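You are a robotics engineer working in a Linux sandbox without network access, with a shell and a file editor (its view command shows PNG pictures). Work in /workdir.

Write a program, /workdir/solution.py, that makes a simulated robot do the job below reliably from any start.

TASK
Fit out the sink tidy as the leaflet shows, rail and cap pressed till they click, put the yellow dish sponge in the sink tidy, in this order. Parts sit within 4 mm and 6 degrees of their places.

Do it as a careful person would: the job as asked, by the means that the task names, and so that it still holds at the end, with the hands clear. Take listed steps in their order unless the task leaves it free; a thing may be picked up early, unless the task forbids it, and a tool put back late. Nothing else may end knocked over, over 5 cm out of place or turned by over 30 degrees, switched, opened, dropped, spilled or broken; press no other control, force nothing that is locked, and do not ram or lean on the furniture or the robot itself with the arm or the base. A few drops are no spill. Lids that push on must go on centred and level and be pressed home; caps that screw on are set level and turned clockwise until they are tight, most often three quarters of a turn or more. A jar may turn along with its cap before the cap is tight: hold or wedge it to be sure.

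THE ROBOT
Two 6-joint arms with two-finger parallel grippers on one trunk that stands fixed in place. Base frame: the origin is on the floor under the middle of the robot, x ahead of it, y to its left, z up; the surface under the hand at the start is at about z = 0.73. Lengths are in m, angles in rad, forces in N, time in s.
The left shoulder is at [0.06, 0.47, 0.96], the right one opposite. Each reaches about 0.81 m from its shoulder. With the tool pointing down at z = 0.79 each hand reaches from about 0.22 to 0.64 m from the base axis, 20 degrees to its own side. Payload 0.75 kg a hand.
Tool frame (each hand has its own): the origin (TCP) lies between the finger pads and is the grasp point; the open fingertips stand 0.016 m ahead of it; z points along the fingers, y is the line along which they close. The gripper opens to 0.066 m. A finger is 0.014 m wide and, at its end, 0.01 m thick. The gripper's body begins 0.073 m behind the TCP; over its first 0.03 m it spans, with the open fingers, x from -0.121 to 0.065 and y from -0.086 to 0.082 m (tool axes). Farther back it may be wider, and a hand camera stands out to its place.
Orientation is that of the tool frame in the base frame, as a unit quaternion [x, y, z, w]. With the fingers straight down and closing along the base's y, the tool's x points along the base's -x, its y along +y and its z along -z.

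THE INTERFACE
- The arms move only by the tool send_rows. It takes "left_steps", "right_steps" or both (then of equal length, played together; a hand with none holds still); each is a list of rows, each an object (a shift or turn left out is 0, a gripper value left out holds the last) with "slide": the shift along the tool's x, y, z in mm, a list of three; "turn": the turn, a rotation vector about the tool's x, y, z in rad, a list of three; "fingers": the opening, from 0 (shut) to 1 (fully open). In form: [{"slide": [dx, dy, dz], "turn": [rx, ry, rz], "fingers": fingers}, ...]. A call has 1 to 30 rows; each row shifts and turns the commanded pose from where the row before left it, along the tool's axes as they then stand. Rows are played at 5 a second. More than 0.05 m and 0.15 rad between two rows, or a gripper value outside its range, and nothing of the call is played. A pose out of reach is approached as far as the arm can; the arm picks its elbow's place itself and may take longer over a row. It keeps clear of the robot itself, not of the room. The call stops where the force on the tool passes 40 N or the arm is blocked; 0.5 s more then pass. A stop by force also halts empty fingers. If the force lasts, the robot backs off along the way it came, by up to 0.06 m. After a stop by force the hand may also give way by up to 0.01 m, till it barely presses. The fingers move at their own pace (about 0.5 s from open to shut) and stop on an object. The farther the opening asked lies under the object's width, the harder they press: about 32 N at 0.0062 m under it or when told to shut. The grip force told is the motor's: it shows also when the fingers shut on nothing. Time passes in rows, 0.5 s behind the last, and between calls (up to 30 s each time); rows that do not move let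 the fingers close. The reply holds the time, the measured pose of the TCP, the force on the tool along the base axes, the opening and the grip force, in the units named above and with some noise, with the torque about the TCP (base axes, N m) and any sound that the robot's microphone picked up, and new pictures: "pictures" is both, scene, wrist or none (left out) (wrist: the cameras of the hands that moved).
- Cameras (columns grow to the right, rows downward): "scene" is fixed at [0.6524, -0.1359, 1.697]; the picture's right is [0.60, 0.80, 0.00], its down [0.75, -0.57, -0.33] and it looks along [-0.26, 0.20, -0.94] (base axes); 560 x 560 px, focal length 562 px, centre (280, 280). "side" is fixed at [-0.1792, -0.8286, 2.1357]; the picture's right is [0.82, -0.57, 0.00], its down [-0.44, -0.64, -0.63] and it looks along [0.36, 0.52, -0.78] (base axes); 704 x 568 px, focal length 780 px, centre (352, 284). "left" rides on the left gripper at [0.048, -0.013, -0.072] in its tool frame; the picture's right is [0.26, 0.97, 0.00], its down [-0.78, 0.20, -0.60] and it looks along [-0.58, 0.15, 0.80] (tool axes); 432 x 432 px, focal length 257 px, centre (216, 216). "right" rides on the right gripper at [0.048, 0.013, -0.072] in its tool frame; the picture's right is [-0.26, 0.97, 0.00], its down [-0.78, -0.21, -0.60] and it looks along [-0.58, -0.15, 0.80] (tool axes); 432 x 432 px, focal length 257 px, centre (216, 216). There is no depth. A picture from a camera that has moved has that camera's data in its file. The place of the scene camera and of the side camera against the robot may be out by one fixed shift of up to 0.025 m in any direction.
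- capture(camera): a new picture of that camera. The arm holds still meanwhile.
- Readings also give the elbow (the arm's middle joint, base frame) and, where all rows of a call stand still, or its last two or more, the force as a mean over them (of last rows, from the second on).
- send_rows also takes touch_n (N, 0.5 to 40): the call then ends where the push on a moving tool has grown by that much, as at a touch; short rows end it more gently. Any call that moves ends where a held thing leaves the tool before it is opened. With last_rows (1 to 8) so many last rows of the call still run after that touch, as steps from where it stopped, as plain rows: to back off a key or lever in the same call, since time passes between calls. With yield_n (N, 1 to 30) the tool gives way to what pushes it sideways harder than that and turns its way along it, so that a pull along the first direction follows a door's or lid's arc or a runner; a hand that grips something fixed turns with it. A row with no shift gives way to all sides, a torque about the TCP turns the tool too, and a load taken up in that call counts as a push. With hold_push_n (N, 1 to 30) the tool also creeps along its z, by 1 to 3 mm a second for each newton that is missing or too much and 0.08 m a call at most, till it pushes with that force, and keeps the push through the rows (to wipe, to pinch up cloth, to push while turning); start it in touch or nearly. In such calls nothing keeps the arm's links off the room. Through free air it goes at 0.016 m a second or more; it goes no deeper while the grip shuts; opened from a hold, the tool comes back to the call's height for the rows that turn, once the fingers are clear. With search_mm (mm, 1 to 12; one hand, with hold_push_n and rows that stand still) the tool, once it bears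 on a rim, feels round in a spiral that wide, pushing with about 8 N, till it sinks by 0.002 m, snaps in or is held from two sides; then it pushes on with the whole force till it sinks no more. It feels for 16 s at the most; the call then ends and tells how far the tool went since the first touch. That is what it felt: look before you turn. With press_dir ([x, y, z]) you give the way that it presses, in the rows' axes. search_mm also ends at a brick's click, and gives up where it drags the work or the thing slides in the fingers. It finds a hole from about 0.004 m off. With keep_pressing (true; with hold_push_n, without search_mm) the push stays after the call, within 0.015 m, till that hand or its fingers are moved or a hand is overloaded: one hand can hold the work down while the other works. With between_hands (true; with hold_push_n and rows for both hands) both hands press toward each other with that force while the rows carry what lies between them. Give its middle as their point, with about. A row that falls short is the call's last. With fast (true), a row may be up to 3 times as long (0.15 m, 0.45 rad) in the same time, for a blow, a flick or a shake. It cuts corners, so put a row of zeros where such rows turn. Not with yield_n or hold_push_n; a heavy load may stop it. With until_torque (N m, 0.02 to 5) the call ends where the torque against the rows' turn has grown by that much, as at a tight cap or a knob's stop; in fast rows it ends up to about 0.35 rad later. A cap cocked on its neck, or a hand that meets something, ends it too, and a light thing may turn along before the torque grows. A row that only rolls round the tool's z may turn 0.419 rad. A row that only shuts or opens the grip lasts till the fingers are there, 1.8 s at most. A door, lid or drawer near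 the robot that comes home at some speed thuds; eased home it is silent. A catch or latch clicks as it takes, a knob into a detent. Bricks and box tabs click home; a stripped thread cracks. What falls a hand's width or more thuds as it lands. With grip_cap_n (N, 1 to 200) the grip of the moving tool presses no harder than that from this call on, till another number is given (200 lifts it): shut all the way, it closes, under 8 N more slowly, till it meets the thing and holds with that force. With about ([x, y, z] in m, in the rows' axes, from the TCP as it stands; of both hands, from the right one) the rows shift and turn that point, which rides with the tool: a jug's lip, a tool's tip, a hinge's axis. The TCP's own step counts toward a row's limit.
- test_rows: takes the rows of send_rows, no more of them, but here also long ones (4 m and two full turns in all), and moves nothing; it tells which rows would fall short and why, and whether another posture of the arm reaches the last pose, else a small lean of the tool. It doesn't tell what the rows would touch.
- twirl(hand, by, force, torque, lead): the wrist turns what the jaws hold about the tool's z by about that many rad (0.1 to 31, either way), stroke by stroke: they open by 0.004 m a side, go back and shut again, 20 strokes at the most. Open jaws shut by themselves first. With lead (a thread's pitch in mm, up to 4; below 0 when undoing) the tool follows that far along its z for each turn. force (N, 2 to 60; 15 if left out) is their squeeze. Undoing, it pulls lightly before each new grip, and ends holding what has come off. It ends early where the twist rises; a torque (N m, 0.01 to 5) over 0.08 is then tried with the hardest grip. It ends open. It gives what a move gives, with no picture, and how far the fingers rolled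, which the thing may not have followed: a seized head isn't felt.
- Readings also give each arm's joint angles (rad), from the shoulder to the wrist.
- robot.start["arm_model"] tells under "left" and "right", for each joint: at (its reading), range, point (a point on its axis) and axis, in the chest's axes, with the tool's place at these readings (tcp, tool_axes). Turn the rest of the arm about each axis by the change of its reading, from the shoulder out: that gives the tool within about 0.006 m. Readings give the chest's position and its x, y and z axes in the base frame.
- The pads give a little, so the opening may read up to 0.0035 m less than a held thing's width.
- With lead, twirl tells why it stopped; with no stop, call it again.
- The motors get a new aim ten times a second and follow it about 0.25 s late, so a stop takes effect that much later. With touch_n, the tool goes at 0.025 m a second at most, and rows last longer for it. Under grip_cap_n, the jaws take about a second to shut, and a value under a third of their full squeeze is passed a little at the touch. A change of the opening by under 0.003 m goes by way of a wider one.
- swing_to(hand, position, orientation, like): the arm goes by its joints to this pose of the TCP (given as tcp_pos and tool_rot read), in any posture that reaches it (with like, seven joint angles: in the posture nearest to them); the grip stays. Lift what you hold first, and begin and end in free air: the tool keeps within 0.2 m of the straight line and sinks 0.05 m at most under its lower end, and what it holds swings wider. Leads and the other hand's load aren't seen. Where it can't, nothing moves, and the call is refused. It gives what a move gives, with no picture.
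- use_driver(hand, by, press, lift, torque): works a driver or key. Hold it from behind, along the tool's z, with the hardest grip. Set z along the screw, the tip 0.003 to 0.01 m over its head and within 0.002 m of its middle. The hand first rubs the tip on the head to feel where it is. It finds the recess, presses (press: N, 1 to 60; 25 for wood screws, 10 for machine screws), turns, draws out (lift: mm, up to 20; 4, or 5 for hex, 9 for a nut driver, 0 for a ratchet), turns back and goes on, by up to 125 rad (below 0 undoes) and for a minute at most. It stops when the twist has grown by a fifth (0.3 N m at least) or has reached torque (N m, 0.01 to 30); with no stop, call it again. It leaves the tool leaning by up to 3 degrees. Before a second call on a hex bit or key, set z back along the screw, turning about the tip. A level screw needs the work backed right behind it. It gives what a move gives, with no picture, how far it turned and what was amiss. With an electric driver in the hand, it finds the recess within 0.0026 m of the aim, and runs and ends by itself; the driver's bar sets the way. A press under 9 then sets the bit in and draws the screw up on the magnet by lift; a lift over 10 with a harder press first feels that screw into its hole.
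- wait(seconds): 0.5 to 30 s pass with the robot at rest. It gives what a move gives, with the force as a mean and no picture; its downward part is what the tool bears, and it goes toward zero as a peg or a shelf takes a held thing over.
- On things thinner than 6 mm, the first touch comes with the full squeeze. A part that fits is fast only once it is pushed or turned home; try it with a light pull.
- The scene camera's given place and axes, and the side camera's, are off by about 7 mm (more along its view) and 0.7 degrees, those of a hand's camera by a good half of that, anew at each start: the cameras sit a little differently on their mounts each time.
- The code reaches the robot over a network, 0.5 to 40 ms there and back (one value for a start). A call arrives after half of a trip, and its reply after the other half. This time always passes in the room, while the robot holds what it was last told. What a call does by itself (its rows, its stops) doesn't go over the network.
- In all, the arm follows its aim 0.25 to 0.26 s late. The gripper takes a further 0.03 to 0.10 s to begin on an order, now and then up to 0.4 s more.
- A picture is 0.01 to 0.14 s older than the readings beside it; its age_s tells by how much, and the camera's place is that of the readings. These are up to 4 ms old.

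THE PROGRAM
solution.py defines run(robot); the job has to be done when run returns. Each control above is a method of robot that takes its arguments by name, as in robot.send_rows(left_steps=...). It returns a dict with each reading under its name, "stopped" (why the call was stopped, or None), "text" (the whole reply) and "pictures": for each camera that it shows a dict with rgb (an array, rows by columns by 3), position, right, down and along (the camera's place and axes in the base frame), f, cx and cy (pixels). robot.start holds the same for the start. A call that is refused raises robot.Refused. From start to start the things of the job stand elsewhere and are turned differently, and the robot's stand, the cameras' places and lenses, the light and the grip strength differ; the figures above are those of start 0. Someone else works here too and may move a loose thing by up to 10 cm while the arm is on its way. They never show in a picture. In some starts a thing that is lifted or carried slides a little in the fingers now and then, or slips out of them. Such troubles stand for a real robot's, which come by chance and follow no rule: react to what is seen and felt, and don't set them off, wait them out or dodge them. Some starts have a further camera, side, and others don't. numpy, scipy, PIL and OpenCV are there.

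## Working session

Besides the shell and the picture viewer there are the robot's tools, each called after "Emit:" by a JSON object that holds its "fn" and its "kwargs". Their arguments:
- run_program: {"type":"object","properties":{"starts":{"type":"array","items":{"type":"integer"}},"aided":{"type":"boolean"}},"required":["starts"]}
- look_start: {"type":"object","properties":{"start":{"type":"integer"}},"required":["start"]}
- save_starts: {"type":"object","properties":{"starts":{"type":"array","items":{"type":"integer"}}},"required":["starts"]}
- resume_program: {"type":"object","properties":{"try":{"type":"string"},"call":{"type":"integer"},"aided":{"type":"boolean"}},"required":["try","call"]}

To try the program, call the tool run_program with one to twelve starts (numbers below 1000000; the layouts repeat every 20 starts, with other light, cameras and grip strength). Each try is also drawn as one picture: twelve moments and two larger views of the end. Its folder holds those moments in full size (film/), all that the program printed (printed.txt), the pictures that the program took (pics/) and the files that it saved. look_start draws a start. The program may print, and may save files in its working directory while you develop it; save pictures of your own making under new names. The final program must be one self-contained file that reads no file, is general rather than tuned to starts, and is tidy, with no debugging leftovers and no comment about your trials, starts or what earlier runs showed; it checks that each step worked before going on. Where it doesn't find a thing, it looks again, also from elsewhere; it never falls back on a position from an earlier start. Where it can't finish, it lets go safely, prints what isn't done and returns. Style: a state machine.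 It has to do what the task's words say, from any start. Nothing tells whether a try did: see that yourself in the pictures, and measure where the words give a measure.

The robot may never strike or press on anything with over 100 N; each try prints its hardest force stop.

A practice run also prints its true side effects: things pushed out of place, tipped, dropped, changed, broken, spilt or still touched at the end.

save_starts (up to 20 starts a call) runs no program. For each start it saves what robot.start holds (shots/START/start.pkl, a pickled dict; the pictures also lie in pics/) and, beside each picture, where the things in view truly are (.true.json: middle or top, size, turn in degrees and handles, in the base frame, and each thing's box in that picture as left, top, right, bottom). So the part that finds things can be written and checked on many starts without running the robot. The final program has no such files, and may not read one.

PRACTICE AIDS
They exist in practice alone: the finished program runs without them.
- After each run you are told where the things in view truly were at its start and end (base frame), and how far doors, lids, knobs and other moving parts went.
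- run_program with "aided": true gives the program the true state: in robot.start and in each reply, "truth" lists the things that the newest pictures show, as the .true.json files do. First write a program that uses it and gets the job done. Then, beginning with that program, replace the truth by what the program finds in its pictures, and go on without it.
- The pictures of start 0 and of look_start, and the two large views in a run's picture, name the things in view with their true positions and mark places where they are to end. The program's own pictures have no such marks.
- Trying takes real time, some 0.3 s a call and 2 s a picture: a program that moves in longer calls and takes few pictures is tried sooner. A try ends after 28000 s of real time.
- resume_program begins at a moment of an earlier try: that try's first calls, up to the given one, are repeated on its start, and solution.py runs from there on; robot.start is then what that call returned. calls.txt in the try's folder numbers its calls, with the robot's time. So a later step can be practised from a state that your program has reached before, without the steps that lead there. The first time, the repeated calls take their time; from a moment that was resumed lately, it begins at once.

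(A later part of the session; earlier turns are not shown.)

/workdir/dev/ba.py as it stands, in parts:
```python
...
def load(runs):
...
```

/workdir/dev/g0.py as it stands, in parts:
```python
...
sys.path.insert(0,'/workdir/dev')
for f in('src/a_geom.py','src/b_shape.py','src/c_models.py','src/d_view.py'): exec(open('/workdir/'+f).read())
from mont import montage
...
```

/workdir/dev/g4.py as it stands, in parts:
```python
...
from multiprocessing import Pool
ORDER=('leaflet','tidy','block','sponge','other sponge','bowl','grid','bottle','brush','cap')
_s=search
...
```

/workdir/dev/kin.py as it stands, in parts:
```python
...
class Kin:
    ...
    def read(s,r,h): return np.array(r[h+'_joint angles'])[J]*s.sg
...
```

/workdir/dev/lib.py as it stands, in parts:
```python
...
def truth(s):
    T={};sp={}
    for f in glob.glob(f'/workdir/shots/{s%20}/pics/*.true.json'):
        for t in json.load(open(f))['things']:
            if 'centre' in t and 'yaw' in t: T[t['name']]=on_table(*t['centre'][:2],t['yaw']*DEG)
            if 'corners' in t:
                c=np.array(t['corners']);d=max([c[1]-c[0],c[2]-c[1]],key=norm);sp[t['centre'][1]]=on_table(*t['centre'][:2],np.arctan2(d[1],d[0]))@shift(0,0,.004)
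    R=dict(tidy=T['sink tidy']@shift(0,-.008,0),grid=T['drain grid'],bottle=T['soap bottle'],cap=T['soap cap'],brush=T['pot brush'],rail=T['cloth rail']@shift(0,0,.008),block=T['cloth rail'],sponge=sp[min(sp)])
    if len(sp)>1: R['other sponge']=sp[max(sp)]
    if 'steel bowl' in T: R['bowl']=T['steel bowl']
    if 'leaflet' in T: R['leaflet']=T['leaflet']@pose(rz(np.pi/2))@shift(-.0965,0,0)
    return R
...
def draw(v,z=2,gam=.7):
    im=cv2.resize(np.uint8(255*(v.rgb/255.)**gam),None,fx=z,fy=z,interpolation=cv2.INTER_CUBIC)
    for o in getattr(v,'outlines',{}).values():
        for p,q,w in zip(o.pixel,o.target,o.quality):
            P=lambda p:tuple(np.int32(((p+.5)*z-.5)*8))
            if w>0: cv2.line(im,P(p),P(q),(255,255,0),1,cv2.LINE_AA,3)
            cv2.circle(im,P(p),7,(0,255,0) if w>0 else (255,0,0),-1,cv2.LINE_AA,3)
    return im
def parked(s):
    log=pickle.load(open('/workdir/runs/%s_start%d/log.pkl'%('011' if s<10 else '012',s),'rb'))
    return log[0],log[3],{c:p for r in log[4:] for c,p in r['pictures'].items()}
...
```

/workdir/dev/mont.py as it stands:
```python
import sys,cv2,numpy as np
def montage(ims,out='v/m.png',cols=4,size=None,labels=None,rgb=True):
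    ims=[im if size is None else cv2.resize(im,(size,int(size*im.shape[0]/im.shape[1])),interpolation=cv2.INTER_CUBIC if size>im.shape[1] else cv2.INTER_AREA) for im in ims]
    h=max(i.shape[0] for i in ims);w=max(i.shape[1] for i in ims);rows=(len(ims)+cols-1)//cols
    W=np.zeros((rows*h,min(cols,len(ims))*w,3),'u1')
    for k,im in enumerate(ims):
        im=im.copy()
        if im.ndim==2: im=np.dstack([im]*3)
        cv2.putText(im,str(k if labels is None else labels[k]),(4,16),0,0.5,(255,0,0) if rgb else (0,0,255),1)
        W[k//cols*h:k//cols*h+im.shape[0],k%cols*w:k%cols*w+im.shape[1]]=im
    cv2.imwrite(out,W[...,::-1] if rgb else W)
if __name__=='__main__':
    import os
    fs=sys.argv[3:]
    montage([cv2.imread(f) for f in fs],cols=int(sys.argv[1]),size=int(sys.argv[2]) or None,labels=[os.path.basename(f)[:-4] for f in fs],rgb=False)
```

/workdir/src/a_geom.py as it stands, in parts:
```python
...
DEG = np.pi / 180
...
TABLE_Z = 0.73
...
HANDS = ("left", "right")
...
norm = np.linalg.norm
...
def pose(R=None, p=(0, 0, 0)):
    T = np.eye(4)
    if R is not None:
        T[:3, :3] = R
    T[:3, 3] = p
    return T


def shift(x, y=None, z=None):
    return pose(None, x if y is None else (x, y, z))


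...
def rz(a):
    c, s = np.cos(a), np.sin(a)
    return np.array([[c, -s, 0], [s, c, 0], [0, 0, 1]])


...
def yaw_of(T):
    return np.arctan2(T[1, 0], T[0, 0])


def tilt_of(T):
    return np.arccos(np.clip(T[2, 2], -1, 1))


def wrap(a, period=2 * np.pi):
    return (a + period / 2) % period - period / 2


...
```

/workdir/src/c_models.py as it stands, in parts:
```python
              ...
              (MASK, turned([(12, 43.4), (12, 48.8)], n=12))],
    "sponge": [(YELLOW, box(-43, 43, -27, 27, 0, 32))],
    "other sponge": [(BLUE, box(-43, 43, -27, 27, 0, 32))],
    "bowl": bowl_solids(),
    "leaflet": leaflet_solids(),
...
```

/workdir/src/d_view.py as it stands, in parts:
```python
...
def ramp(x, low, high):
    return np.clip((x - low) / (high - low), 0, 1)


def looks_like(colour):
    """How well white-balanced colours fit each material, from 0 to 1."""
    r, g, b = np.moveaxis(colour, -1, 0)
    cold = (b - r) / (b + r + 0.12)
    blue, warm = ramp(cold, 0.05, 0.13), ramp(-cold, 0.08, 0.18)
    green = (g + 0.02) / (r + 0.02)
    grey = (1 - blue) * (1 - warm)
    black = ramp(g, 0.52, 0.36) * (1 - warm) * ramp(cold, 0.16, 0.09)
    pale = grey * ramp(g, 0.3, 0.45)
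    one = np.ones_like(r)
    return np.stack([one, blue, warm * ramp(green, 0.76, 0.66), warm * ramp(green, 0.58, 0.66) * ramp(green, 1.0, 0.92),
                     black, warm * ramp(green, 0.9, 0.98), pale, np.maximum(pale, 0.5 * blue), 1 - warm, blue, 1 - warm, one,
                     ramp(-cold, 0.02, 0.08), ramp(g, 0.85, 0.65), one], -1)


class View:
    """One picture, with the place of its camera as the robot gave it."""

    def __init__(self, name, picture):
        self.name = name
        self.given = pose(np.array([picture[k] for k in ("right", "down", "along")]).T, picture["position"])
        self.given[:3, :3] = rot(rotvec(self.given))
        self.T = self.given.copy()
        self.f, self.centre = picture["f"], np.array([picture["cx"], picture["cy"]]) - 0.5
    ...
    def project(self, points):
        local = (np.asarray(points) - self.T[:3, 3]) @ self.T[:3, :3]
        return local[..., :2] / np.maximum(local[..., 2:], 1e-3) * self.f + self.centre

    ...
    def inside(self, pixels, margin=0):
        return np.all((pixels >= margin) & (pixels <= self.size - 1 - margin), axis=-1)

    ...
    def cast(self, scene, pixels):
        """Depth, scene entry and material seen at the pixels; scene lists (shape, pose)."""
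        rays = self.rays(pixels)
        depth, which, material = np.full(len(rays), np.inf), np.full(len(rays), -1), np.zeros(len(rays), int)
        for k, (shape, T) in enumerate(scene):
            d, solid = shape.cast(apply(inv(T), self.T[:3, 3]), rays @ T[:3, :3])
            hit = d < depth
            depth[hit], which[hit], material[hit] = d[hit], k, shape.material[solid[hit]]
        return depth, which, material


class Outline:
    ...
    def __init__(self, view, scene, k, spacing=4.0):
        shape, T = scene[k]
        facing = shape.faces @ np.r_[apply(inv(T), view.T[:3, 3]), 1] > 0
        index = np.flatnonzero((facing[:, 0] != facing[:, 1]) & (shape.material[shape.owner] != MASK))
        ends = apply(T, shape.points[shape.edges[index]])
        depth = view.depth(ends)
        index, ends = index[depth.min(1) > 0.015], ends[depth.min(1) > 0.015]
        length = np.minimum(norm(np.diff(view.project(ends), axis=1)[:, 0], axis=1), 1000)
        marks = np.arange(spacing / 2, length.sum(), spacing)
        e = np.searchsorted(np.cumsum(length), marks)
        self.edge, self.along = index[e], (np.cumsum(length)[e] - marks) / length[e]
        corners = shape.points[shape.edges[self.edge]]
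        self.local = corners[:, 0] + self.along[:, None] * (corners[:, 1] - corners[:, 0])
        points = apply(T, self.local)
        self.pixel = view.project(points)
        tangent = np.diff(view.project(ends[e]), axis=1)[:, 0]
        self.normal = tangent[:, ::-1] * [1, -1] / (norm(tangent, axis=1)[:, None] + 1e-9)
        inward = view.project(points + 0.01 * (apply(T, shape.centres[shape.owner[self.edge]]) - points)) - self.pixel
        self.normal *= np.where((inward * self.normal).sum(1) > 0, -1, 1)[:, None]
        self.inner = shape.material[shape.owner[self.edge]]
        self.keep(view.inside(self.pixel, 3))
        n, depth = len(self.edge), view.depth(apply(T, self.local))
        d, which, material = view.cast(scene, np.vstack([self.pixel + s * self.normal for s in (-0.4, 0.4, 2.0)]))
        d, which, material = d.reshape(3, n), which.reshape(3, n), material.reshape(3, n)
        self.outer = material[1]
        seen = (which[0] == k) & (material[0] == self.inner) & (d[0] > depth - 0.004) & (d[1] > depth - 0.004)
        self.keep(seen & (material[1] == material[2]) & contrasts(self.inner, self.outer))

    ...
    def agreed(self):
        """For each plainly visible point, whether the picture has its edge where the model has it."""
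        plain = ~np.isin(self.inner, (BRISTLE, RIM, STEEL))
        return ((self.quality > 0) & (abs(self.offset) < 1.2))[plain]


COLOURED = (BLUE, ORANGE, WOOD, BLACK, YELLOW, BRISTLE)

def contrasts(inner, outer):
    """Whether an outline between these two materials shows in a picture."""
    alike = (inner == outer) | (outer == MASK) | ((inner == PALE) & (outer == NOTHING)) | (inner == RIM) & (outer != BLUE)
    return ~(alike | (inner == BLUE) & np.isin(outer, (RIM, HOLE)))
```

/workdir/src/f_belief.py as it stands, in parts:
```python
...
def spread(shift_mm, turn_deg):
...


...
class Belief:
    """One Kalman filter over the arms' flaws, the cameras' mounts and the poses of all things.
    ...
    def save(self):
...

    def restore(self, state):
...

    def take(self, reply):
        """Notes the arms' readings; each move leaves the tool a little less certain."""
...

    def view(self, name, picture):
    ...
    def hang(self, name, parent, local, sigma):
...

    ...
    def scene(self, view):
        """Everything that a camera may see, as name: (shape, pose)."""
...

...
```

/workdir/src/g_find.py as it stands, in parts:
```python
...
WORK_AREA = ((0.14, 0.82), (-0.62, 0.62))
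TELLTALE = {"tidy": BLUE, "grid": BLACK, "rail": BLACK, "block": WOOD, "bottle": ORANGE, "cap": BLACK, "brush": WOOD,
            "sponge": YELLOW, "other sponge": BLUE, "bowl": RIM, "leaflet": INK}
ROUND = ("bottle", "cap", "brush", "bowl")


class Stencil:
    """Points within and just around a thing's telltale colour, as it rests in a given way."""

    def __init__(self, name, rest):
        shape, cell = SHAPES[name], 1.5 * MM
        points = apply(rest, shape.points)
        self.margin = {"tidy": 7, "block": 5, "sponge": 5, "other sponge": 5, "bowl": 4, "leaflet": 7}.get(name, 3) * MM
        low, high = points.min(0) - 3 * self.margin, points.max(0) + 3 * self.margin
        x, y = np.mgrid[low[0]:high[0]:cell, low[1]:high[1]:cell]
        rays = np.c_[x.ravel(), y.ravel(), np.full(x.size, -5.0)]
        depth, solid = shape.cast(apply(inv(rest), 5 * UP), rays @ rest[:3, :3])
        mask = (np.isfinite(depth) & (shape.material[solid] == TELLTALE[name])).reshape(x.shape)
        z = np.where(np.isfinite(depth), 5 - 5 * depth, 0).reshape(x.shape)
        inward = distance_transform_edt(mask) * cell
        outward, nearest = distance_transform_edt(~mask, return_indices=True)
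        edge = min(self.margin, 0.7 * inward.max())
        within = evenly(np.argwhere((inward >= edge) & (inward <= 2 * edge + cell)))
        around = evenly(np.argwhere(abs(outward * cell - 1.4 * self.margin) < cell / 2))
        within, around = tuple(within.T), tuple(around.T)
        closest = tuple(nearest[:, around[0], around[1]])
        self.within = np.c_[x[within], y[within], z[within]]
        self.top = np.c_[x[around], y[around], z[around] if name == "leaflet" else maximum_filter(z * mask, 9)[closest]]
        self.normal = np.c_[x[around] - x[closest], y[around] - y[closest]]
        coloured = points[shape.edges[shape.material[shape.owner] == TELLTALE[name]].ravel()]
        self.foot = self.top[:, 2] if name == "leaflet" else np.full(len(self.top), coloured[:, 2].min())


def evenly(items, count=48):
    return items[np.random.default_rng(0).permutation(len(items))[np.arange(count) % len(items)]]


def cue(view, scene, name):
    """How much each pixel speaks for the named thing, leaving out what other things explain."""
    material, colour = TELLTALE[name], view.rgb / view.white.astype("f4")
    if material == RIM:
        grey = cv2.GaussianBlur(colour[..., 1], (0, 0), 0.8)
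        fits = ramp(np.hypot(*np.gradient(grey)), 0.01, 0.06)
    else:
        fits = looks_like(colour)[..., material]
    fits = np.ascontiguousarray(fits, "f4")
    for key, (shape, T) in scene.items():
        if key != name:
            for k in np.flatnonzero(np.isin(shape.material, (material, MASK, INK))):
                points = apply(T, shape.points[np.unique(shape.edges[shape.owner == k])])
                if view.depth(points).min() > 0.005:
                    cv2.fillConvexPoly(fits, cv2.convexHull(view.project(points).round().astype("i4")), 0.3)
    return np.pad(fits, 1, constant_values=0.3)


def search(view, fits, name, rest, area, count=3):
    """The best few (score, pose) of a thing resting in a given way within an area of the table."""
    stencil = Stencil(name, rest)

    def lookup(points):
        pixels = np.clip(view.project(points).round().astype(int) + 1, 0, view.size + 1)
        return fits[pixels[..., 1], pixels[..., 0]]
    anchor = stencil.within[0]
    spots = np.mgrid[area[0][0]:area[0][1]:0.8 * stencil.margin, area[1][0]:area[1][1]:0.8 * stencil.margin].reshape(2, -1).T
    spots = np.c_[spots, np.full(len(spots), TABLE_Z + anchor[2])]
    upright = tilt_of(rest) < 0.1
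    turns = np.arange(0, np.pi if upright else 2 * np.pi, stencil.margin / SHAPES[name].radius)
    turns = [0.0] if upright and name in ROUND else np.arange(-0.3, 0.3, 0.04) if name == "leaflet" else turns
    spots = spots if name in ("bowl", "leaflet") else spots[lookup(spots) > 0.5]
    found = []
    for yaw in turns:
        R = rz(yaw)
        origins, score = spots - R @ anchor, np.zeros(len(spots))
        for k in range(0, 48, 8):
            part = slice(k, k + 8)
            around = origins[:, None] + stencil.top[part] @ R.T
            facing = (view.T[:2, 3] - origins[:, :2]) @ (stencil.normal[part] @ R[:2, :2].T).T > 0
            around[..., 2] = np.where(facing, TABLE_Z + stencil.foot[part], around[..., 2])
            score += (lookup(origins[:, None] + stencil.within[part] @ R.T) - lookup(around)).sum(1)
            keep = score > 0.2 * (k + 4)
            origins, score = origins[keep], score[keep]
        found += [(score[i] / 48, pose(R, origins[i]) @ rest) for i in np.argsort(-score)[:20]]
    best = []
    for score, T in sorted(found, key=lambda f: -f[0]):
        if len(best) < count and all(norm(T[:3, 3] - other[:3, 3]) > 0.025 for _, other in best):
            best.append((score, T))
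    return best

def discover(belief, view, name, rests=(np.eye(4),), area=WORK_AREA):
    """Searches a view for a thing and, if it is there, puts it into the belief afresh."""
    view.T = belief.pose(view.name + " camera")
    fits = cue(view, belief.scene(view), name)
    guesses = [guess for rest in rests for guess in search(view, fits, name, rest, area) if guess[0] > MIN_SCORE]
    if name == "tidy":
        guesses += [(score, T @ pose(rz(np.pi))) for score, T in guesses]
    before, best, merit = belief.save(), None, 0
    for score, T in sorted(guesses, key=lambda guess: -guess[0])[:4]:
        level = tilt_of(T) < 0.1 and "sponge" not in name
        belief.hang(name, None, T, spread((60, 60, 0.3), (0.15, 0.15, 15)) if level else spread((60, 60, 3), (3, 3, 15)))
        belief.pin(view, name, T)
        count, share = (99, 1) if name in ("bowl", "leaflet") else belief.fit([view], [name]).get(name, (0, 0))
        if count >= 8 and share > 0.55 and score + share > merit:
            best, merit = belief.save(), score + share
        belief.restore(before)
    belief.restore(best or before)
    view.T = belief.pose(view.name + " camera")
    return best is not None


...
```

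View /workdir/v/a.png

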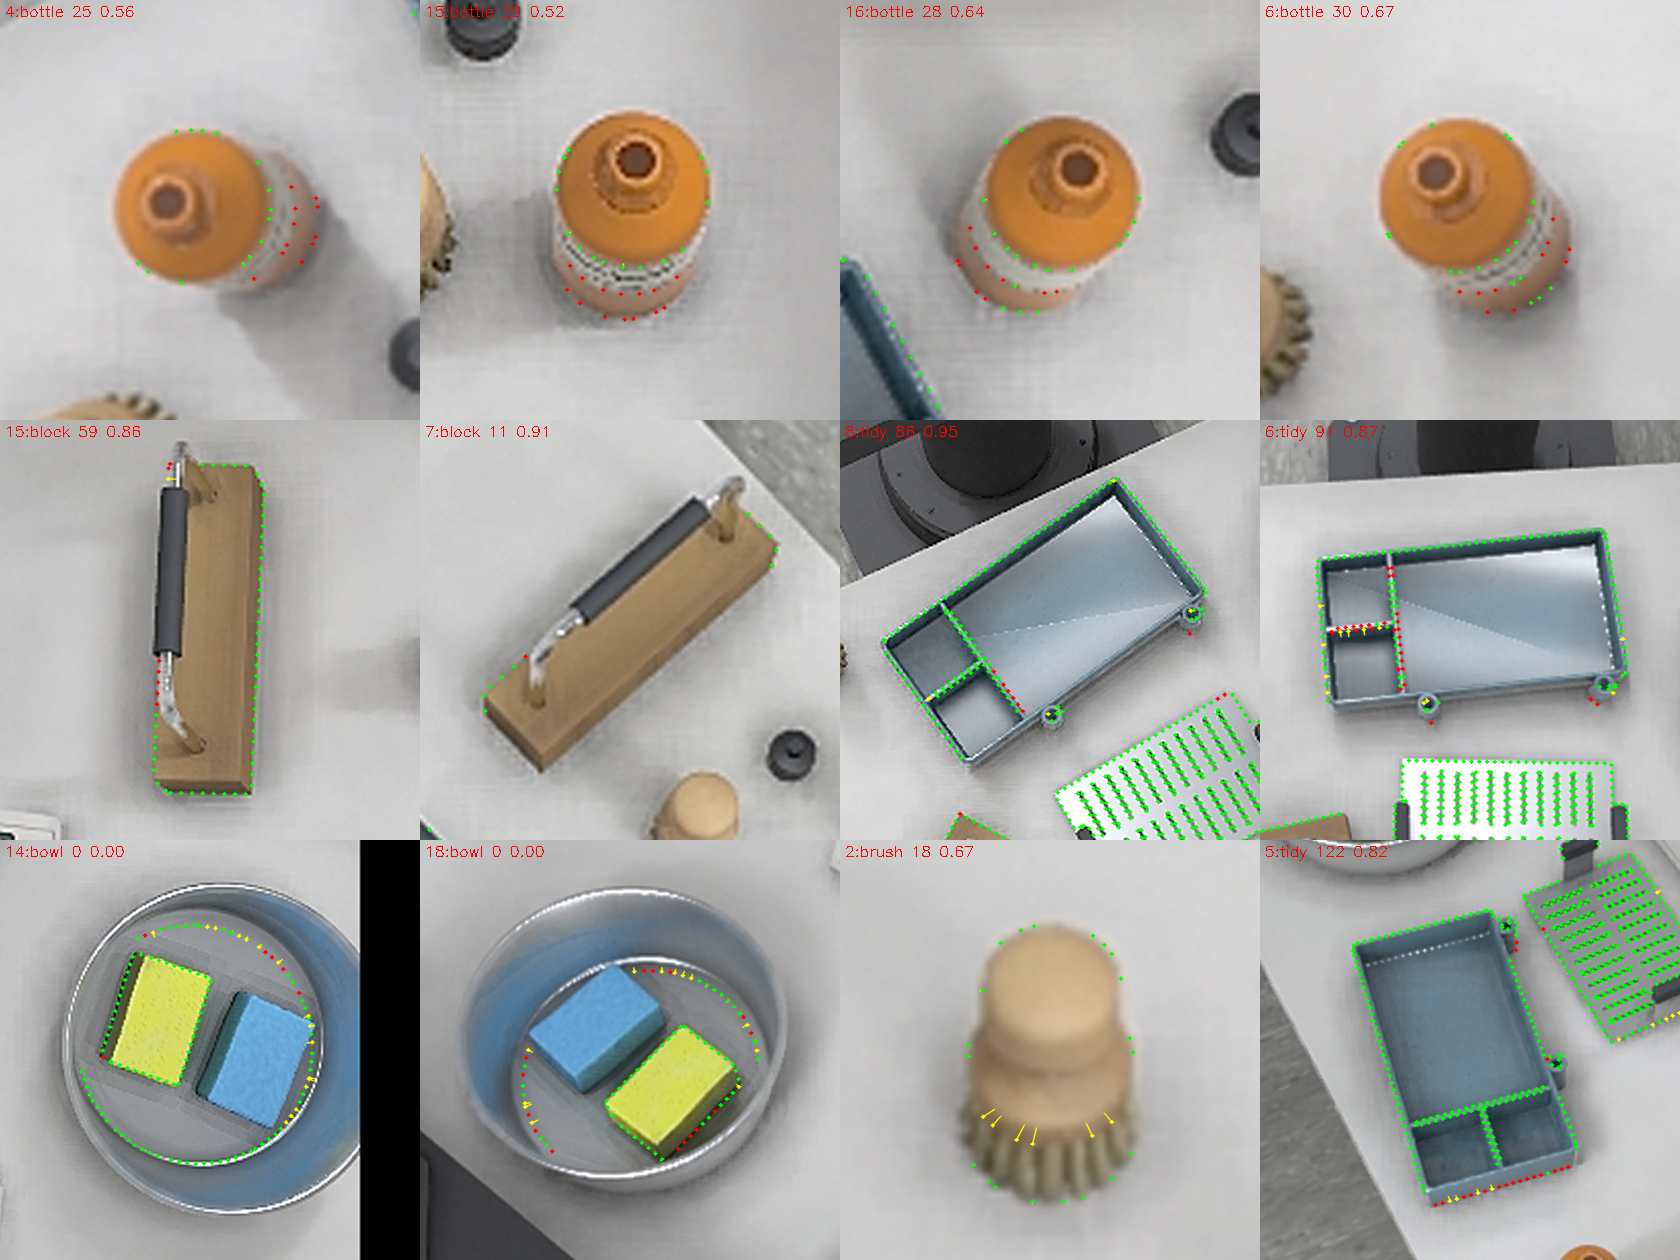

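```bash
cd /workdir && cat > dev/t4.py <<'E'
from lib import *
ims=[]
for s in (4,6,8,17,15,7):
    st,rep,pics=parked(s);B=Belief(st);v=B.view('scene',pics['scene']);c=v.rgb/v.white;c=cv2.GaussianBlur(c,(0,0),.7)
    r,g,b=np.moveaxis(c,-1,0);cold=(b-r)/(b+r+.12)
    ims.append(cv2.applyColorMap(np.uint8(np.clip((cold+.04)/.16,0,1)*255),cv2.COLORMAP_JET)[...,::-1])
montage(ims,out='v/a.png',cols=3,size=500)
E
./py dev/t4.py
```

```text
(no output)
```

View /workdir/v/a.png

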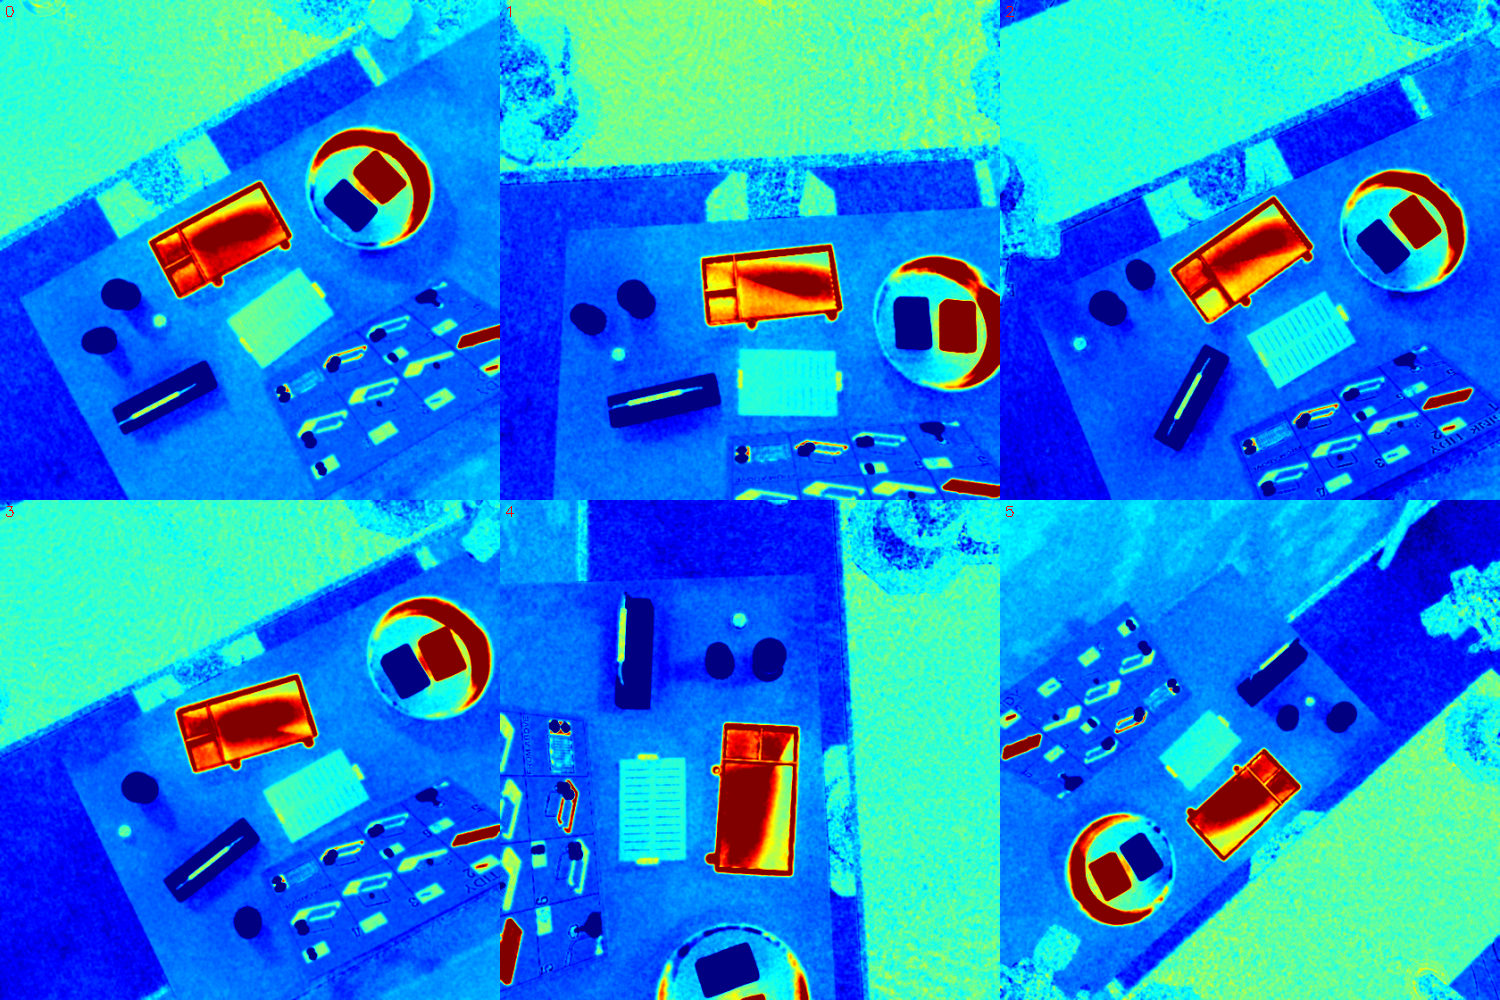

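```bash
cd /workdir && python3 - <<'E'
import re
def sub(f,a,b):
    s=open(f).read(); assert a in s,(f,a); open(f,'w').write(s.replace(a,b,1))
f='src/d_view.py'
s=open(f).read()
a=s.index('def looks_like');b=s.index('class View')
s=s[:a]+'''def coldness(colour):
    return (colour[..., 2] - colour[..., 0]) / (colour[..., 2] + colour[..., 0] + 0.12)


def looks_like(colour):
    """How well white-balanced colours fit each material, from 0 to 1."""
    light, cold = colour[..., 1], coldness(colour)
    blue, warm = ramp(cold, 0.04, 0.11), ramp(-cold, 0.05, 0.14)
    pale = (1 - blue) * (1 - warm) * ramp(light, 0.3, 0.45)
    fits = {BLUE: blue, RIM: blue, ORANGE: warm, WOOD: warm, YELLOW: warm, BRISTLE: ramp(-cold, 0.02, 0.08),
            BLACK: ramp(light, 0.52, 0.36) * (1 - warm) * ramp(cold, 0.16, 0.09), SLOT: 1 - warm, HOLE: 1 - warm,
            PALE: pale, STEEL: np.maximum(pale, 0.5 * blue), INK: ramp(light, 0.85, 0.65)}
    return np.stack([fits.get(material, np.ones_like(light)) for material in range(MASK + 1)], -1)


'''+s[b:]
open(f,'w').write(s)
sub(f,'''        """Depth, scene entry and material seen at the pixels; scene lists (shape, pose)."""
        rays = self.rays(pixels)
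        depth, which, material = np.full(len(rays), np.inf), np.full(len(rays), -1), np.zeros(len(rays), int)
''','''        """Depth, scene entry and material seen at the pixels; scene lists (shape, pose)."""
        rays = self.rays(pixels)
        depth, which, material = np.full(len(rays), np.inf), np.full(len(rays), -1), np.zeros(len(rays), int)
''')
sub(f,'''seen = (which[0] == k) & (material[0] == self.inner) & (d[0] > depth - 0.004) & (d[1] > depth - 0.004)''',
 '''seen = (which[0] == k) & (material[0] == self.inner) & (d[1] > depth - 0.004)''')
sub(f,'''    return ~(alike | (inner == BLUE) & np.isin(outer, (RIM, HOLE)))''','''    return ~(alike | (inner == BLUE) & np.isin(outer, (RIM, HOLE)) | np.isin(inner, WARM) & np.isin(outer, WARM))''')
sub(f,'''COLOURED = (BLUE, ORANGE, WOOD, BLACK, YELLOW, BRISTLE)''','''WARM = (ORANGE, WOOD, YELLOW, BRISTLE)
COLOURED = WARM + (BLUE, BLACK)''')
f='src/c_models.py'
sub(f,'''    "sponge": [(YELLOW, box(-43, 43, -27, 27, 0, 32))],
    "other sponge": [(BLUE, box(-43, 43, -27, 27, 0, 32))],
''','''    "sponge": [(YELLOW, box(-43, 43, -27, 27, 7, 32)), (MASK, box(-43, 43, -27, 27, 0, 7))],
''')
f='src/g_find.py'
sub(f,'''"sponge": YELLOW, "other sponge": BLUE, "bowl"''','''"sponge": YELLOW, "bowl"''')
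sub(f,'''"sponge": 5, "other sponge": 5,''','''"sponge": 5,''')
sub(f,'''    else:
        fits = looks_like(colour)[..., material]
''','''    elif material == BLUE:
        fits = ramp(coldness(colour), 0.03, 0.06)
    else:
        fits = looks_like(colour)[..., material]
    if material in HUES:
        green = (colour[..., 1] + 0.02) / (colour[..., 0] + 0.02)
        fits *= ramp(np.minimum(green - HUES[material][0], HUES[material][1] - green), -0.04, 0.04)
''')
sub(f,'''ROUND = (''','''HUES = {ORANGE: (0, 0.71), WOOD: (0.62, 0.96), YELLOW: (0.94, 2)}
ROUND = (''')
E
sed -i "s/,'other sponge'//" dev/g4.py; sed -i "s/    if len(sp)>1: R\['other sponge'\]=sp\[max(sp)\]//" dev/lib.py
./py dev/g4.py scene
```

```text
0 6.3s tid 100/88 blo 74/88 spo 99/100 bow 52/0 gri 93/100 bot 99/98 bru 100/100 cap 81/92
1 9.4s lea 79/0 tid 97/97 blo 100/98 spo 100/100 bow 54/0 gri 98/100 bot 100/100 bru 97/100 cap 99/100
2 5.2s lea 82/0 tid 99/92 blo 100/75 spo 100/100 bow 38/0 gri 95/100 bot 99/95 bru 88/100 cap 93/100
3 6.2s lea 75/0 tid 100/90 blo 99/98 spo 100/100 bow 64/0 gri 98/100 bot 97/100 bru 95/100 cap 87/100
4 4.2s tid 97/79 blo 100/97 spo 100/97 bow 64/0 gri 93/100 bot 96/100 bru 100/100 cap 98/100
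5 5.6s tid 100/90 blo 100/98 spo 100/65 bow 46/0 gri 89/100 bot 97/98 bru 100/100 cap 96/100
6 6.6s tid 89/90 blo 98/94 spo 100/100 bow 56/0 gri 100/100 bot 100/96 bru 100/100 cap 86/100
7 4.1s lea 82/0 tid 92/91 blo 98/61 spo 100/100 bow 41/0 gri 98/100 bot 96/100 bru 100/100 cap 96/100
8 6.9s lea 78/0 tid 95/89 blo 100/100 spo 100/100 bow 63/0 gri 100/100 bot 100/100 bru 100/100 cap 98/100
9 5.2s lea 81/0 tid 100/92 blo 100/100 spo 100/100 bow 56/0 gri 91/100 bot 100/98 bru 96/100 cap 98/100
10 5.3s tid 100/97 blo 100/99 spo 100/95 gri 82/100 bot 96/96 bru 100/100 cap 99/100
11 4.8s lea 76/0 tid 99/91 blo 99/95 spo 100/89 bow 60/0 gri 98/100 bot 100/98 bru 99/100 cap 100/100
12 4.3s lea 83/0 tid 100/96 blo 100/97 spo 100/97 bow 47/0 gri 96/100 bot 99/95 bru 93/100 cap 99/100
13 4.4s lea 84/0 tid 100/98 blo 100/97 spo 100/95 bow 40/0 gri 83/99 bot 97/98 bru 100/100 cap 99/100
14 4.5s tid 94/99 blo 99/97 spo 100/100 gri 99/100 bot 99/93 bru 100/100 cap 97/100
15 4.6s lea 64/0 tid 95/93 block MISS [0.95, 0.76, 0.67][0.44, 0.3, 0.25] spo 100/96 bowl MISS [0.31, 0.3, 0.29]None gri 100/100 bot 100/95 bru 100/100 cap 99/100
16 5.4s lea 78/0 tid 100/98 blo 100/91 spo 100/96 bow 54/0 gri 97/100 bot 98/93 bru 98/100 cap 100/100
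17 5.1s lea 79/0 tid 97/91 blo 100/100 spo 100/100 bow 43/0 gri 96/100 bot 97/100 bru 100/100 cap 90/100
19 4.8s tid 100/94 blo 100/96 spo 100/100 bowl MISS [0.31, 0.31, 0.3]None gri 93/100 bot 100/100 bru 99/100 cap 100/100
18 5.7s leaflet BAD24/7 [0.66, 0.63, 0.58]None tid 100/99 blo 100/99 spo 97/100 bowl MISS [0.31, 0.27, 0.26]None gri 84/100 bot 96/96 bru 100/100 cap 100/100
```

```bash
cd /workdir && cat dev/stiff.py | head -40; ./py dev/stiff.py 2>&1 | tail -30; python3 - <<'E'
import pickle
l=pickle.load(open('/workdir/runs/010_start13/log.pkl','rb'))
print(l[5][1]['text'])
E
```

```text
from kin import *
np.set_printoptions(precision=2)
for s in (13,0,6):
  L=pickle.load(open(f'runs/005_start{s}/log.pkl','rb'))
  for h in('right','left'):
    k=Kin(h);E=[];T=[];G=[]
    for tag,r,c,hh in L:
        if hh!=h or tag not in('small','cal'):continue
        q=k.ik(meas(r,h));qc=k.ik(c[h]);Jm=k.fk(q,True)[1]
        E.append(q-qc);T.append(Jm.T@np.r_[r[h+'_wrist_force'],r[h+'_torque']]);G.append(Jm[2])
    E,T,G=map(np.array,(E,T,G));out=[]
    for j in range(6):
        X=np.c_[T[:,j],np.ones(len(E))];w=np.linalg.lstsq(X,E[:,j],rcond=None)[0];out.append('K %.0f sag %.1f sd %.1f T%.2f|'%(1/w[0],w[1]*1e3,np.std(X@w-E[:,j])*1e3,T[:,j].std()))
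    print(s,h,*out)
13 right K 332 sag 1.7 sd 5.4 T0.61| K -198 sag 21.2 sd 12.8 T1.02| K 298 sag 8.9 sd 6.4 T2.90| K 286 sag -0.7 sd 5.7 T0.18| K -784 sag 0.0 sd 5.4 T2.24| K 18 sag 1.3 sd 5.5 T0.08|
13 left K 414 sag 0.4 sd 4.6 T0.52| K -122 sag 20.9 sd 9.6 T1.00| K 330 sag 11.3 sd 6.3 T3.05| K -434 sag -0.1 sd 4.3 T0.17| K -1147 sag -0.3 sd 5.1 T2.25| K 18 sag 1.5 sd 4.3 T0.10|
0 right K 326 sag 0.6 sd 4.4 T0.71| K -352 sag 23.5 sd 12.8 T1.10| K 300 sag 9.0 sd 7.2 T2.78| K -202 sag -1.7 sd 5.4 T0.22| K -967 sag 2.3 sd 6.1 T2.14| K 15 sag 1.5 sd 4.7 T0.09|
0 left K 3104 sag -0.0 sd 4.0 T0.50| K -376 sag 19.3 sd 12.8 T0.84| K 282 sag 9.6 sd 5.3 T2.55| K 2220 sag 0.1 sd 4.9 T0.18| K -762 sag 0.8 sd 4.8 T1.90| K 17 sag 0.2 sd 4.4 T0.08|
6 right K 397 sag -1.3 sd 4.8 T0.65| K -144 sag 23.0 sd 10.3 T1.01| K 284 sag 12.1 sd 6.8 T3.11| K 731 sag -1.0 sd 5.3 T0.22| K -866 sag -0.3 sd 5.6 T2.21| K 21 sag -1.5 sd 4.7 T0.09|
6 left K 1617 sag -0.3 sd 5.1 T0.81| K -150 sag 27.0 sd 10.7 T1.42| K 340 sag 10.2 sd 10.2 T3.43| K 869 sag 1.1 sd 4.7 T0.21| K -1375 sag -0.6 sd 6.4 T2.88| K 20 sag -2.0 sd 4.2 T0.09|Traceback (most recent call last):
  File "<stdin>", line 2, in <module>
FileNotFoundError: [Errno 2] No such file or directory: '/workdir/runs/010_start13/log.pkl'
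```

```bash
cd /workdir && python3 - <<'E'
def sub(f,a,b):
    s=open(f).read(); assert a in s,(f,a); open(f,'w').write(s.replace(a,b,1))
f='src/g_find.py'
s=open(f).read()
s=s[:s.index('def discover')]+'''def around(T, reach):
    return [(max(x - reach, low), min(x + reach, high)) for x, (low, high) in zip(T[:2, 3], WORK_AREA)]


def align(belief, view):
    """Turns a camera that is unsure of its aim onto the large things that are already known."""
    for name in ("tidy", "sponge", "block", "bottle"):
        if name not in belief.things or belief.parent[name] is not None:
            continue
        view.T, T = belief.pose(view.name + " camera"), belief.pose(name)
        doubt = belief.doubt(name, view.name + " camera")
        if view.inside(view.project(T[:3, 3]), 20) and doubt * view.f > 4 * view.depth(T[:3, 3]) > 0:
            fits = cue(view, belief.scene(view), name)
            for score, seen in search(view, fits, name, np.eye(4), around(T, 4 * doubt + SHAPES[name].radius), 1):
                turn = 0 if name in ROUND else wrap(yaw_of(seen) - yaw_of(T), np.pi)
                if score > 0.6 and abs(turn) < 0.25 and norm(seen[:2, 3] - T[:2, 3]) < 4 * doubt:
                    belief.pin(view, name, pose(rz(turn) @ T[:3, :3], seen[:3, 3]))


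def discover(belief, views, name, rests=(np.eye(4),), area=WORK_AREA):
    """Searches views for a thing and, if it is there, puts it into the belief afresh."""
    guesses = []
    for view in views:
        view.T = belief.pose(view.name + " camera")
        fits = cue(view, belief.scene(view), name)
        guesses += [(score, T, view) for rest in rests for score, T in search(view, fits, name, rest, area)]
    if name == "tidy":
        guesses += [(score, T @ pose(rz(np.pi)), view) for score, T, view in guesses]
    guesses.sort(key=lambda guess: -guess[0])
    before, best, merit = belief.save(), None, 0
    for score, T, view in guesses[:5]:
        if score < (0.2 if name == "bowl" else 0.4) or score + 1 < merit:
            break
        level = tilt_of(T) < 0.1 and name != "sponge"
        belief.hang(name, None, T, spread((60, 60, 0.3), (0.15, 0.15, 15)) if level else spread((60, 60, 3), (3, 3, 15)))
        if name == "block":
            belief.hang("rail", name, shift(0, 0, 0.008), spread((1, 1, 0.3), (1.5, 0.3, 0.5)))
        belief.pin(view, name, T)
        count, share = (99, 1) if name in ("bowl", "leaflet") else belief.fit(views, [name]).get(name, (0, 0))
        if count >= 8 and share > 0.6 and score + share > merit:
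            best, merit = belief.save(), score + share
        belief.restore(before)
    belief.restore(best or before)
    return best is not None

'''
open(f,'w').write(s)
sub('src/d_view.py','''        """For each plainly visible point, whether the picture has its edge where the model has it."""
        plain = ~np.isin(self.inner, (BRISTLE, RIM, STEEL))
''','''        """For each plainly visible point, whether the picture has its edge where the model has it."""
        plain = ~np.isin(self.inner, (BRISTLE, STEEL))
''')
sub('src/g_find.py','''            around = origins[:, None] + stencil.top[part] @ R.T''','''            beside = origins[:, None] + stencil.top[part] @ R.T''')
sub('src/g_find.py','''around[..., 2] = np.where(facing, TABLE_Z + stencil.foot[part], around[..., 2])''','''beside[..., 2] = np.where(facing, TABLE_Z + stencil.foot[part], beside[..., 2])''')
sub('src/g_find.py','''- lookup(around))''','''- lookup(beside))''')
s=open(f).read()
a=s.index('class Stencil');b=s.index('def evenly')
s=s[:a]+s[a:b].replace('around =','beside =').replace('within, around','within, beside').replace('around.T','beside.T').replace('around[0], around[1]','beside[0], beside[1]').replace('[around]','[beside]')+s[b:]
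open(f,'w').write(s)
E
sed -n 10,36p src/g_find.py
cat > dev/g6.py <<'E'
exec(open("/workdir/dev/lib.py").read())
from multiprocessing import Pool
ORDER=('leaflet','tidy','block','sponge','bowl','grid','bottle','brush','cap')
def errs(B,tr):
    out=[]
    for n in ORDER:
        if n not in B.things: out.append('%s MISS'%n);continue
        if n in tr:
            e=(B.pose(n)[:3,3]-tr[n][:3,3])*1e3;a=0 if n in ROUND else wrap(yaw_of(B.pose(n))-yaw_of(tr[n]),2*np.pi if n=='tidy' else np.pi)/DEG
            if n=='tidy': off=e;out.append('off %s'%e)
            elif n=='leaflet': off=0*e
            out.append('%s %.1f/%.0f'%(n[:3],norm((e-off)[:2]),a))
    return ' '.join(out)
def one(s):
    st,rep,pics=parked(s);B=Belief(st);B.take(rep);tr=truth(s);t=time.time()
    V={c:B.view(c,p) for c,p in pics.items()}
    fs=[]
    for h in HANDS:
        r=B.fit([V[h]],[(h,'finger+'),(h,'finger-')]);fs+=['%d'%(100*x[1]) for x in r.values()]
    for n in ORDER: discover(B,[V['scene']],n,area=around(B.pose('sponge'),.07) if n=='bowl' else WORK_AREA)
    t1=time.time()-t;sup=[]
    for c in V:
        if c!='scene':
            align(B,V[c]);r=B.fit([V[c]],[n for n in B.things if n not in('bowl','leaflet','stand')])
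            sup.append(c+': '+' '.join('%s %d/%d'%(n[:3],k,100*x) for n,(k,x) in r.items() if x<.8))
    print(s,'%.1f %.1fs'%(t1,time.time()-t),fs,errs(B,tr),'\n     ',' | '.join(sup),flush=True)
    return [draw(V[c],1) for c in V if c!='scene']
ims=sum(Pool(2).map(one,list(map(int,sys.argv[1:] or range(20))),1),[])
montage(ims[:12],out='v/a.png',cols=4,size=450)
E
./py dev/g6.py
```

```text
class Stencil:
    """Points within and just around a thing's telltale colour, as it rests in a given way."""

    def __init__(self, name, rest):
        shape, cell = SHAPES[name], 1.5 * MM
        points = apply(rest, shape.points)
        self.margin = {"tidy": 7, "block": 5, "sponge": 5, "bowl": 4, "leaflet": 7}.get(name, 3) * MM
        low, high = points.min(0) - 3 * self.margin, points.max(0) + 3 * self.margin
        x, y = np.mgrid[low[0]:high[0]:cell, low[1]:high[1]:cell]
        rays = np.c_[x.ravel(), y.ravel(), np.full(x.size, -5.0)]
        depth, solid = shape.cast(apply(inv(rest), 5 * UP), rays @ rest[:3, :3])
        mask = (np.isfinite(depth) & (shape.material[solid] == TELLTALE[name])).reshape(x.shape)
        z = np.where(np.isfinite(depth), 5 - 5 * depth, 0).reshape(x.shape)
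        inward = distance_transform_edt(mask) * cell
        outward, nearest = distance_transform_edt(~mask, return_indices=True)
        edge = min(self.margin, 0.7 * inward.max())
        within = evenly(np.argwhere((inward >= edge) & (inward <= 2 * edge + cell)))
        beside = evenly(np.argwhere(abs(outward * cell - 1.4 * self.margin) < cell / 2))
        within, beside = tuple(within.T), tuple(beside.T)
        closest = tuple(nearest[:, beside[0], beside[1]])
        self.within = np.c_[x[within], y[within], z[within]]
        self.top = np.c_[x[beside], y[beside], z[beside] if name == "leaflet" else maximum_filter(z * mask, 9)[closest]]
        self.normal = np.c_[x[beside] - x[closest], y[beside] - y[closest]]
        coloured = points[shape.edges[shape.material[shape.owner] == TELLTALE[name]].ravel()]
        self.foot = self.top[:, 2] if name == "leaflet" else np.full(len(self.top), coloured[:, 2].min())


1 12.5 15.6s ['100', '100', '51', '98'] lea 7.7/2 off [ 1.99 -5.48 -0.4 ] tid 0.0/-0 blo 0.7/-0 spo 1.9/0 bowl MISS gri 1.0/-0 bot 0.4/0 bru 0.2/0 cap 0.1/0 
      right: spo 17/70 | left: spo 19/57 | side: 
0 12.7 16.5s ['90', '74', '60', '100'] off [-1.39 -0.07 -0.63] tid 0.0/-0 blo 1.2/-0 spo 1.7/1 bowl MISS gri 0.9/0 bot 1.5/0 bru 1.1/0 cap 1.8/0 
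      right: spo 15/40 | left: tid 123/74 spo 18/77 | side: 
2 6.1 10.3s ['100', '92', '79', '96'] lea 15.7/3 off [-8.64  1.59 -0.42] tid 0.0/0 blo 3.2/1 spo 4.0/0 bowl MISS gri 1.0/1 bot 2.6/0 bru 4.6/0 cap 4.3/0 
      right: spo 16/50 | left: tid 114/49 blo 32/62 rai 32/62 gri 188/69 bot 10/40 bru 14/7 | side: tid 194/72
3 5.5 10.5s ['100', '96', '49', '95'] lea 14.9/1 off [-3.25 -8.94 -0.56] tid 0.0/0 blo 1.0/0 spo 3.3/1 bowl MISS gri 1.4/0 bot 1.6/0 bru 2.1/0 cap 1.2/0 
      right: spo 16/75 | left: tid 95/56 spo 19/15 gri 143/54 cap 9/77 | side: 
4 6.5 10.3s ['98', '63', '67', '98'] off [-1.99  2.93 -0.37] tid 0.0/-1 blo 0.9/-0 spo 2.1/1 bow 163.4/0 gri 1.9/1 bot 1.3/0 bru 1.0/0 cap 0.6/0 
      right: spo 12/50 | left: spo 19/73 | side: 
5 8.0 13.3s ['86', '56', '52', '91'] off [-2.45  1.97 -0.25] tid 0.0/0 blo 1.9/0 spo 0.8/-0 bowl MISS gri 0.3/0 bot 1.6/0 bru 1.3/0 cap 1.3/0 
      right: spo 14/21 | left: tid 127/76 | side: tid 170/75
6 6.6 11.8s ['92', '57', '73', '90'] off [ 3.12  1.57 -0.35] tid 0.0/-0 blo 1.0/0 spo 1.6/-0 bow 91.5/0 gri 0.3/-0 bot 1.0/0 bru 1.9/0 cap 2.0/0 
      right: spo 7/57 gri 154/79 | left:  | side: spo 12/75
7 5.3 11.1s ['100', '73', '59', '98'] lea 21.2/3 off [-2.62  1.66 -0.26] tid 0.0/0 blo 1.1/-0 spo 0.6/0 bow 146.6/0 gri 0.7/-0 bot 0.9/0 bru 1.2/0 cap 1.0/0 
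      right: spo 18/44 | left:  | side: 
8 8.5 12.6s ['100', '61', '53', '98'] lea 9.0/1 off [-0.22 -0.82 -0.27] tid 0.0/0 blo 2.7/-0 spo 3.1/-2 bow 86.2/0 gri 2.1/-1 bot 0.7/0 bru 0.4/0 cap 1.3/0 
      right:  | left: tid 105/74 spo 15/40 gri 158/68 | side: tid 64/29 blo 92/77 rai 107/62 spo 7/0 cap 25/32
9 6.6 11.4s ['100', '100', '80', '96'] lea 14.9/2 off [ 3.57 -1.53 -0.24] tid 0.0/1 blo 2.1/0 spo 1.4/1 bow 146.9/0 gri 1.5/1 bot 1.6/0 bru 2.3/0 cap 1.9/0 
      right: spo 13/69 | left: spo 13/23 gri 132/75 bot 6/0 | side: 
10 6.6 10.8s ['95', '72', '52', '95'] off [ 3.62 -1.51 -0.25] tid 0.0/-0 blo 2.3/1 spo 0.6/1 gri 0.5/0 bot 1.3/0 bru 2.2/0 cap 0.6/0 
      right: spo 13/46 | left: tid 110/74 spo 14/64 | side: blo 18/38 rai 59/42 spo 16/0 gri 32/75 bot 19/10 bru 18/16
11 7.1 12.7s ['100', '66', '69', '93'] lea 13.1/0 off [-2.36  0.35 -0.53] tid 0.0/-0 blo 1.2/0 spo 2.0/0 bow 138.4/0 gri 0.3/0 bot 1.4/0 bru 0.7/0 cap 2.0/0 
      right: spo 9/77 | left: spo 17/29 | side: tid 199/67 spo 23/60
12 5.5 9.8s ['100', '64', '83', '97'] lea 20.0/-0 off [-5.09 -5.12 -0.94] tid 0.0/-0 blo 2.0/-0 spo 4.2/0 bowl MISS gri 0.3/-0 bot 0.5/0 bru 1.0/0 cap 1.5/0 
      right: tid 126/75 spo 15/13 gri 171/60 | left: tid 106/66 rai 46/71 spo 20/20 | side: tid 194/66 spo 34/50
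13 6.6 11.1s ['100', '88', '96', '100'] lea 16.5/1 off [-12.36  -2.72  -0.67] tid 0.0/0 blo 2.0/0 spo 0.5/1 bow 148.0/0 gri 1.9/1 bot 2.0/0 bru 2.2/0 cap 2.2/0 
      right: tid 96/76 spo 13/53 gri 160/63 | left: tid 80/67 | side: 
14 7.7 13.2s ['90', '64', '48', '94'] off [ 2.41 -2.54 -0.35] tid 0.0/-0 blo 1.5/-0 spo 1.9/0 gri 0.8/0 bot 0.9/0 bru 1.1/0 cap 1.0/0 
      right: spo 8/50 | left: tid 110/78 cap 9/77 | side: bot 6/50 cap 8/75
15 5.0 8.6s ['100', '98', '67', '97'] lea 18.5/1 off [-3.42  1.12 -0.31] tid 0.0/-0 blo 1.2/-0 spo 0.9/0 bowl MISS gri 0.6/0 bot 1.3/0 bru 1.0/0 cap 1.4/0 
      right: spo 15/60 | left:  | side: 
16 6.8 10.8s ['100', '60', '58', '95'] lea 19.3/3 off [-3.32 -0.6  -0.11] tid 0.0/-0 blo 0.4/-0 spo 0.8/0 bow 153.0/0 gri 0.7/0 bot 0.9/0 bru 1.3/0 cap 0.8/0 
      right: spo 14/64 | left: spo 19/57 | side: spo 19/78
17 6.6 11.3s ['100', '66', '73', '100'] lea 19.1/0 off [ 0.32 -1.7  -0.29] tid 0.0/0 blo 0.3/-1 spo 1.3/1 bow 47.1/0 gri 0.6/-1 bot 1.0/0 bru 1.3/0 cap 0.6/0 
      right:  | left:  | side: rai 12/0
18 6.5 10.5s ['100', '88', '92', '100'] lea 21.8/7 off [ 1.58  0.35 -0.16] tid 0.0/-0 blo 1.5/1 spo 1.6/1 bow 152.4/0 gri 0.7/1 bot 1.8/0 bru 2.0/0 cap 2.1/0 
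      right: spo 8/62 | left:  | side: tid 219/69
19 6.2 10.8s ['94', '59', '61', '100'] off [-2.15  1.63 -0.26] tid 0.0/1 blo 1.4/1 spo 2.4/1 bowl MISS gri 0.8/0 bot 1.3/0 bru 1.3/0 cap 1.1/0 
      right: spo 14/57 | left: spo 21/66 | side: tid 202/64
```

```bash
cd /workdir && python3 - <<'E'
def sub(f,a,b):
    s=open(f).read(); assert a in s,(f,a); open(f,'w').write(s.replace(a,b,1))
f='src/g_find.py'
sub(f,'''    spots = np.mgrid[area[0][0]:area[0][1]:0.8 * stencil.margin, area[1][0]:area[1][1]:0.8 * stencil.margin].reshape(2, -1).T
''','''    (low, high), step = np.transpose(area), 0.8 * stencil.margin
    (x0, y0), (x1, y1) = low - norm(anchor[:2]), high + norm(anchor[:2])
    spots = np.mgrid[x0:x1:step, y0:y1:step].reshape(2, -1).T
''')
sub(f,'''        origins, score = spots - R @ anchor, np.zeros(len(spots))
''','''        origins = spots - R @ anchor
        origins = origins[np.all((origins[:, :2] > low) & (origins[:, :2] < high), axis=1)]
        score = np.zeros(len(origins))
''')
sub(f,'''around(T, 4 * doubt + SHAPES[name].radius)''','''around(T, 4 * doubt)''')
sub(f,''' and abs(turn) < 0.25 and norm(seen[:2, 3] - T[:2, 3]) < 4 * doubt:''',''' and abs(turn) < 0.25:''')
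E
sed -i 's/montage(ims\[:12\],out=.v\/a.png.,cols=4,size=450)/montage(ims[:12],out="v\/a.png",cols=3,size=640)/; s/draw(V\[c\],1)/draw(V[c],2)/' dev/g6.py; ./py dev/g6.py 2 13 8
```

```text
2 20.7 23.7s ['100', '92', '79', '96'] lea 6.4/1 off [-9.08 -2.4  -0.68] tid 0.0/0 blo 3.3/1 spo 4.3/1 bow 6.8/0 gri 1.0/1 bot 2.9/0 bru 4.9/0 cap 4.7/0 
      right:  | left: tid 108/72 blo 31/67 rai 33/75 gri 190/70 bru 15/13 | side: tid 192/72 spo 26/76
13 23.4 27.0s ['100', '88', '96', '100'] lea 5.2/1 off [-2.94  3.72 -0.04] tid 0.0/-0 blo 1.5/0 spo 0.2/0 bow 2.7/0 gri 0.5/1 bot 1.2/0 bru 0.7/0 cap 1.5/0 
      right:  | left: rai 49/79 | side: tid 240/65
8 6.3 10.1s ['100', '61', '53', '98'] lea 10.6/-1 off [-0.3  -0.59 -0.48] tid 0.0/0 blo 2.6/0 spo 0.6/-1 bow 0.8/0 gri 1.1/-1 bot 2.0/0 bru 1.6/0 cap 2.3/0 
      right:  | left: tid 96/72 spo 19/31 gri 142/65 | side: tid 72/29 blo 90/77 rai 102/59
```

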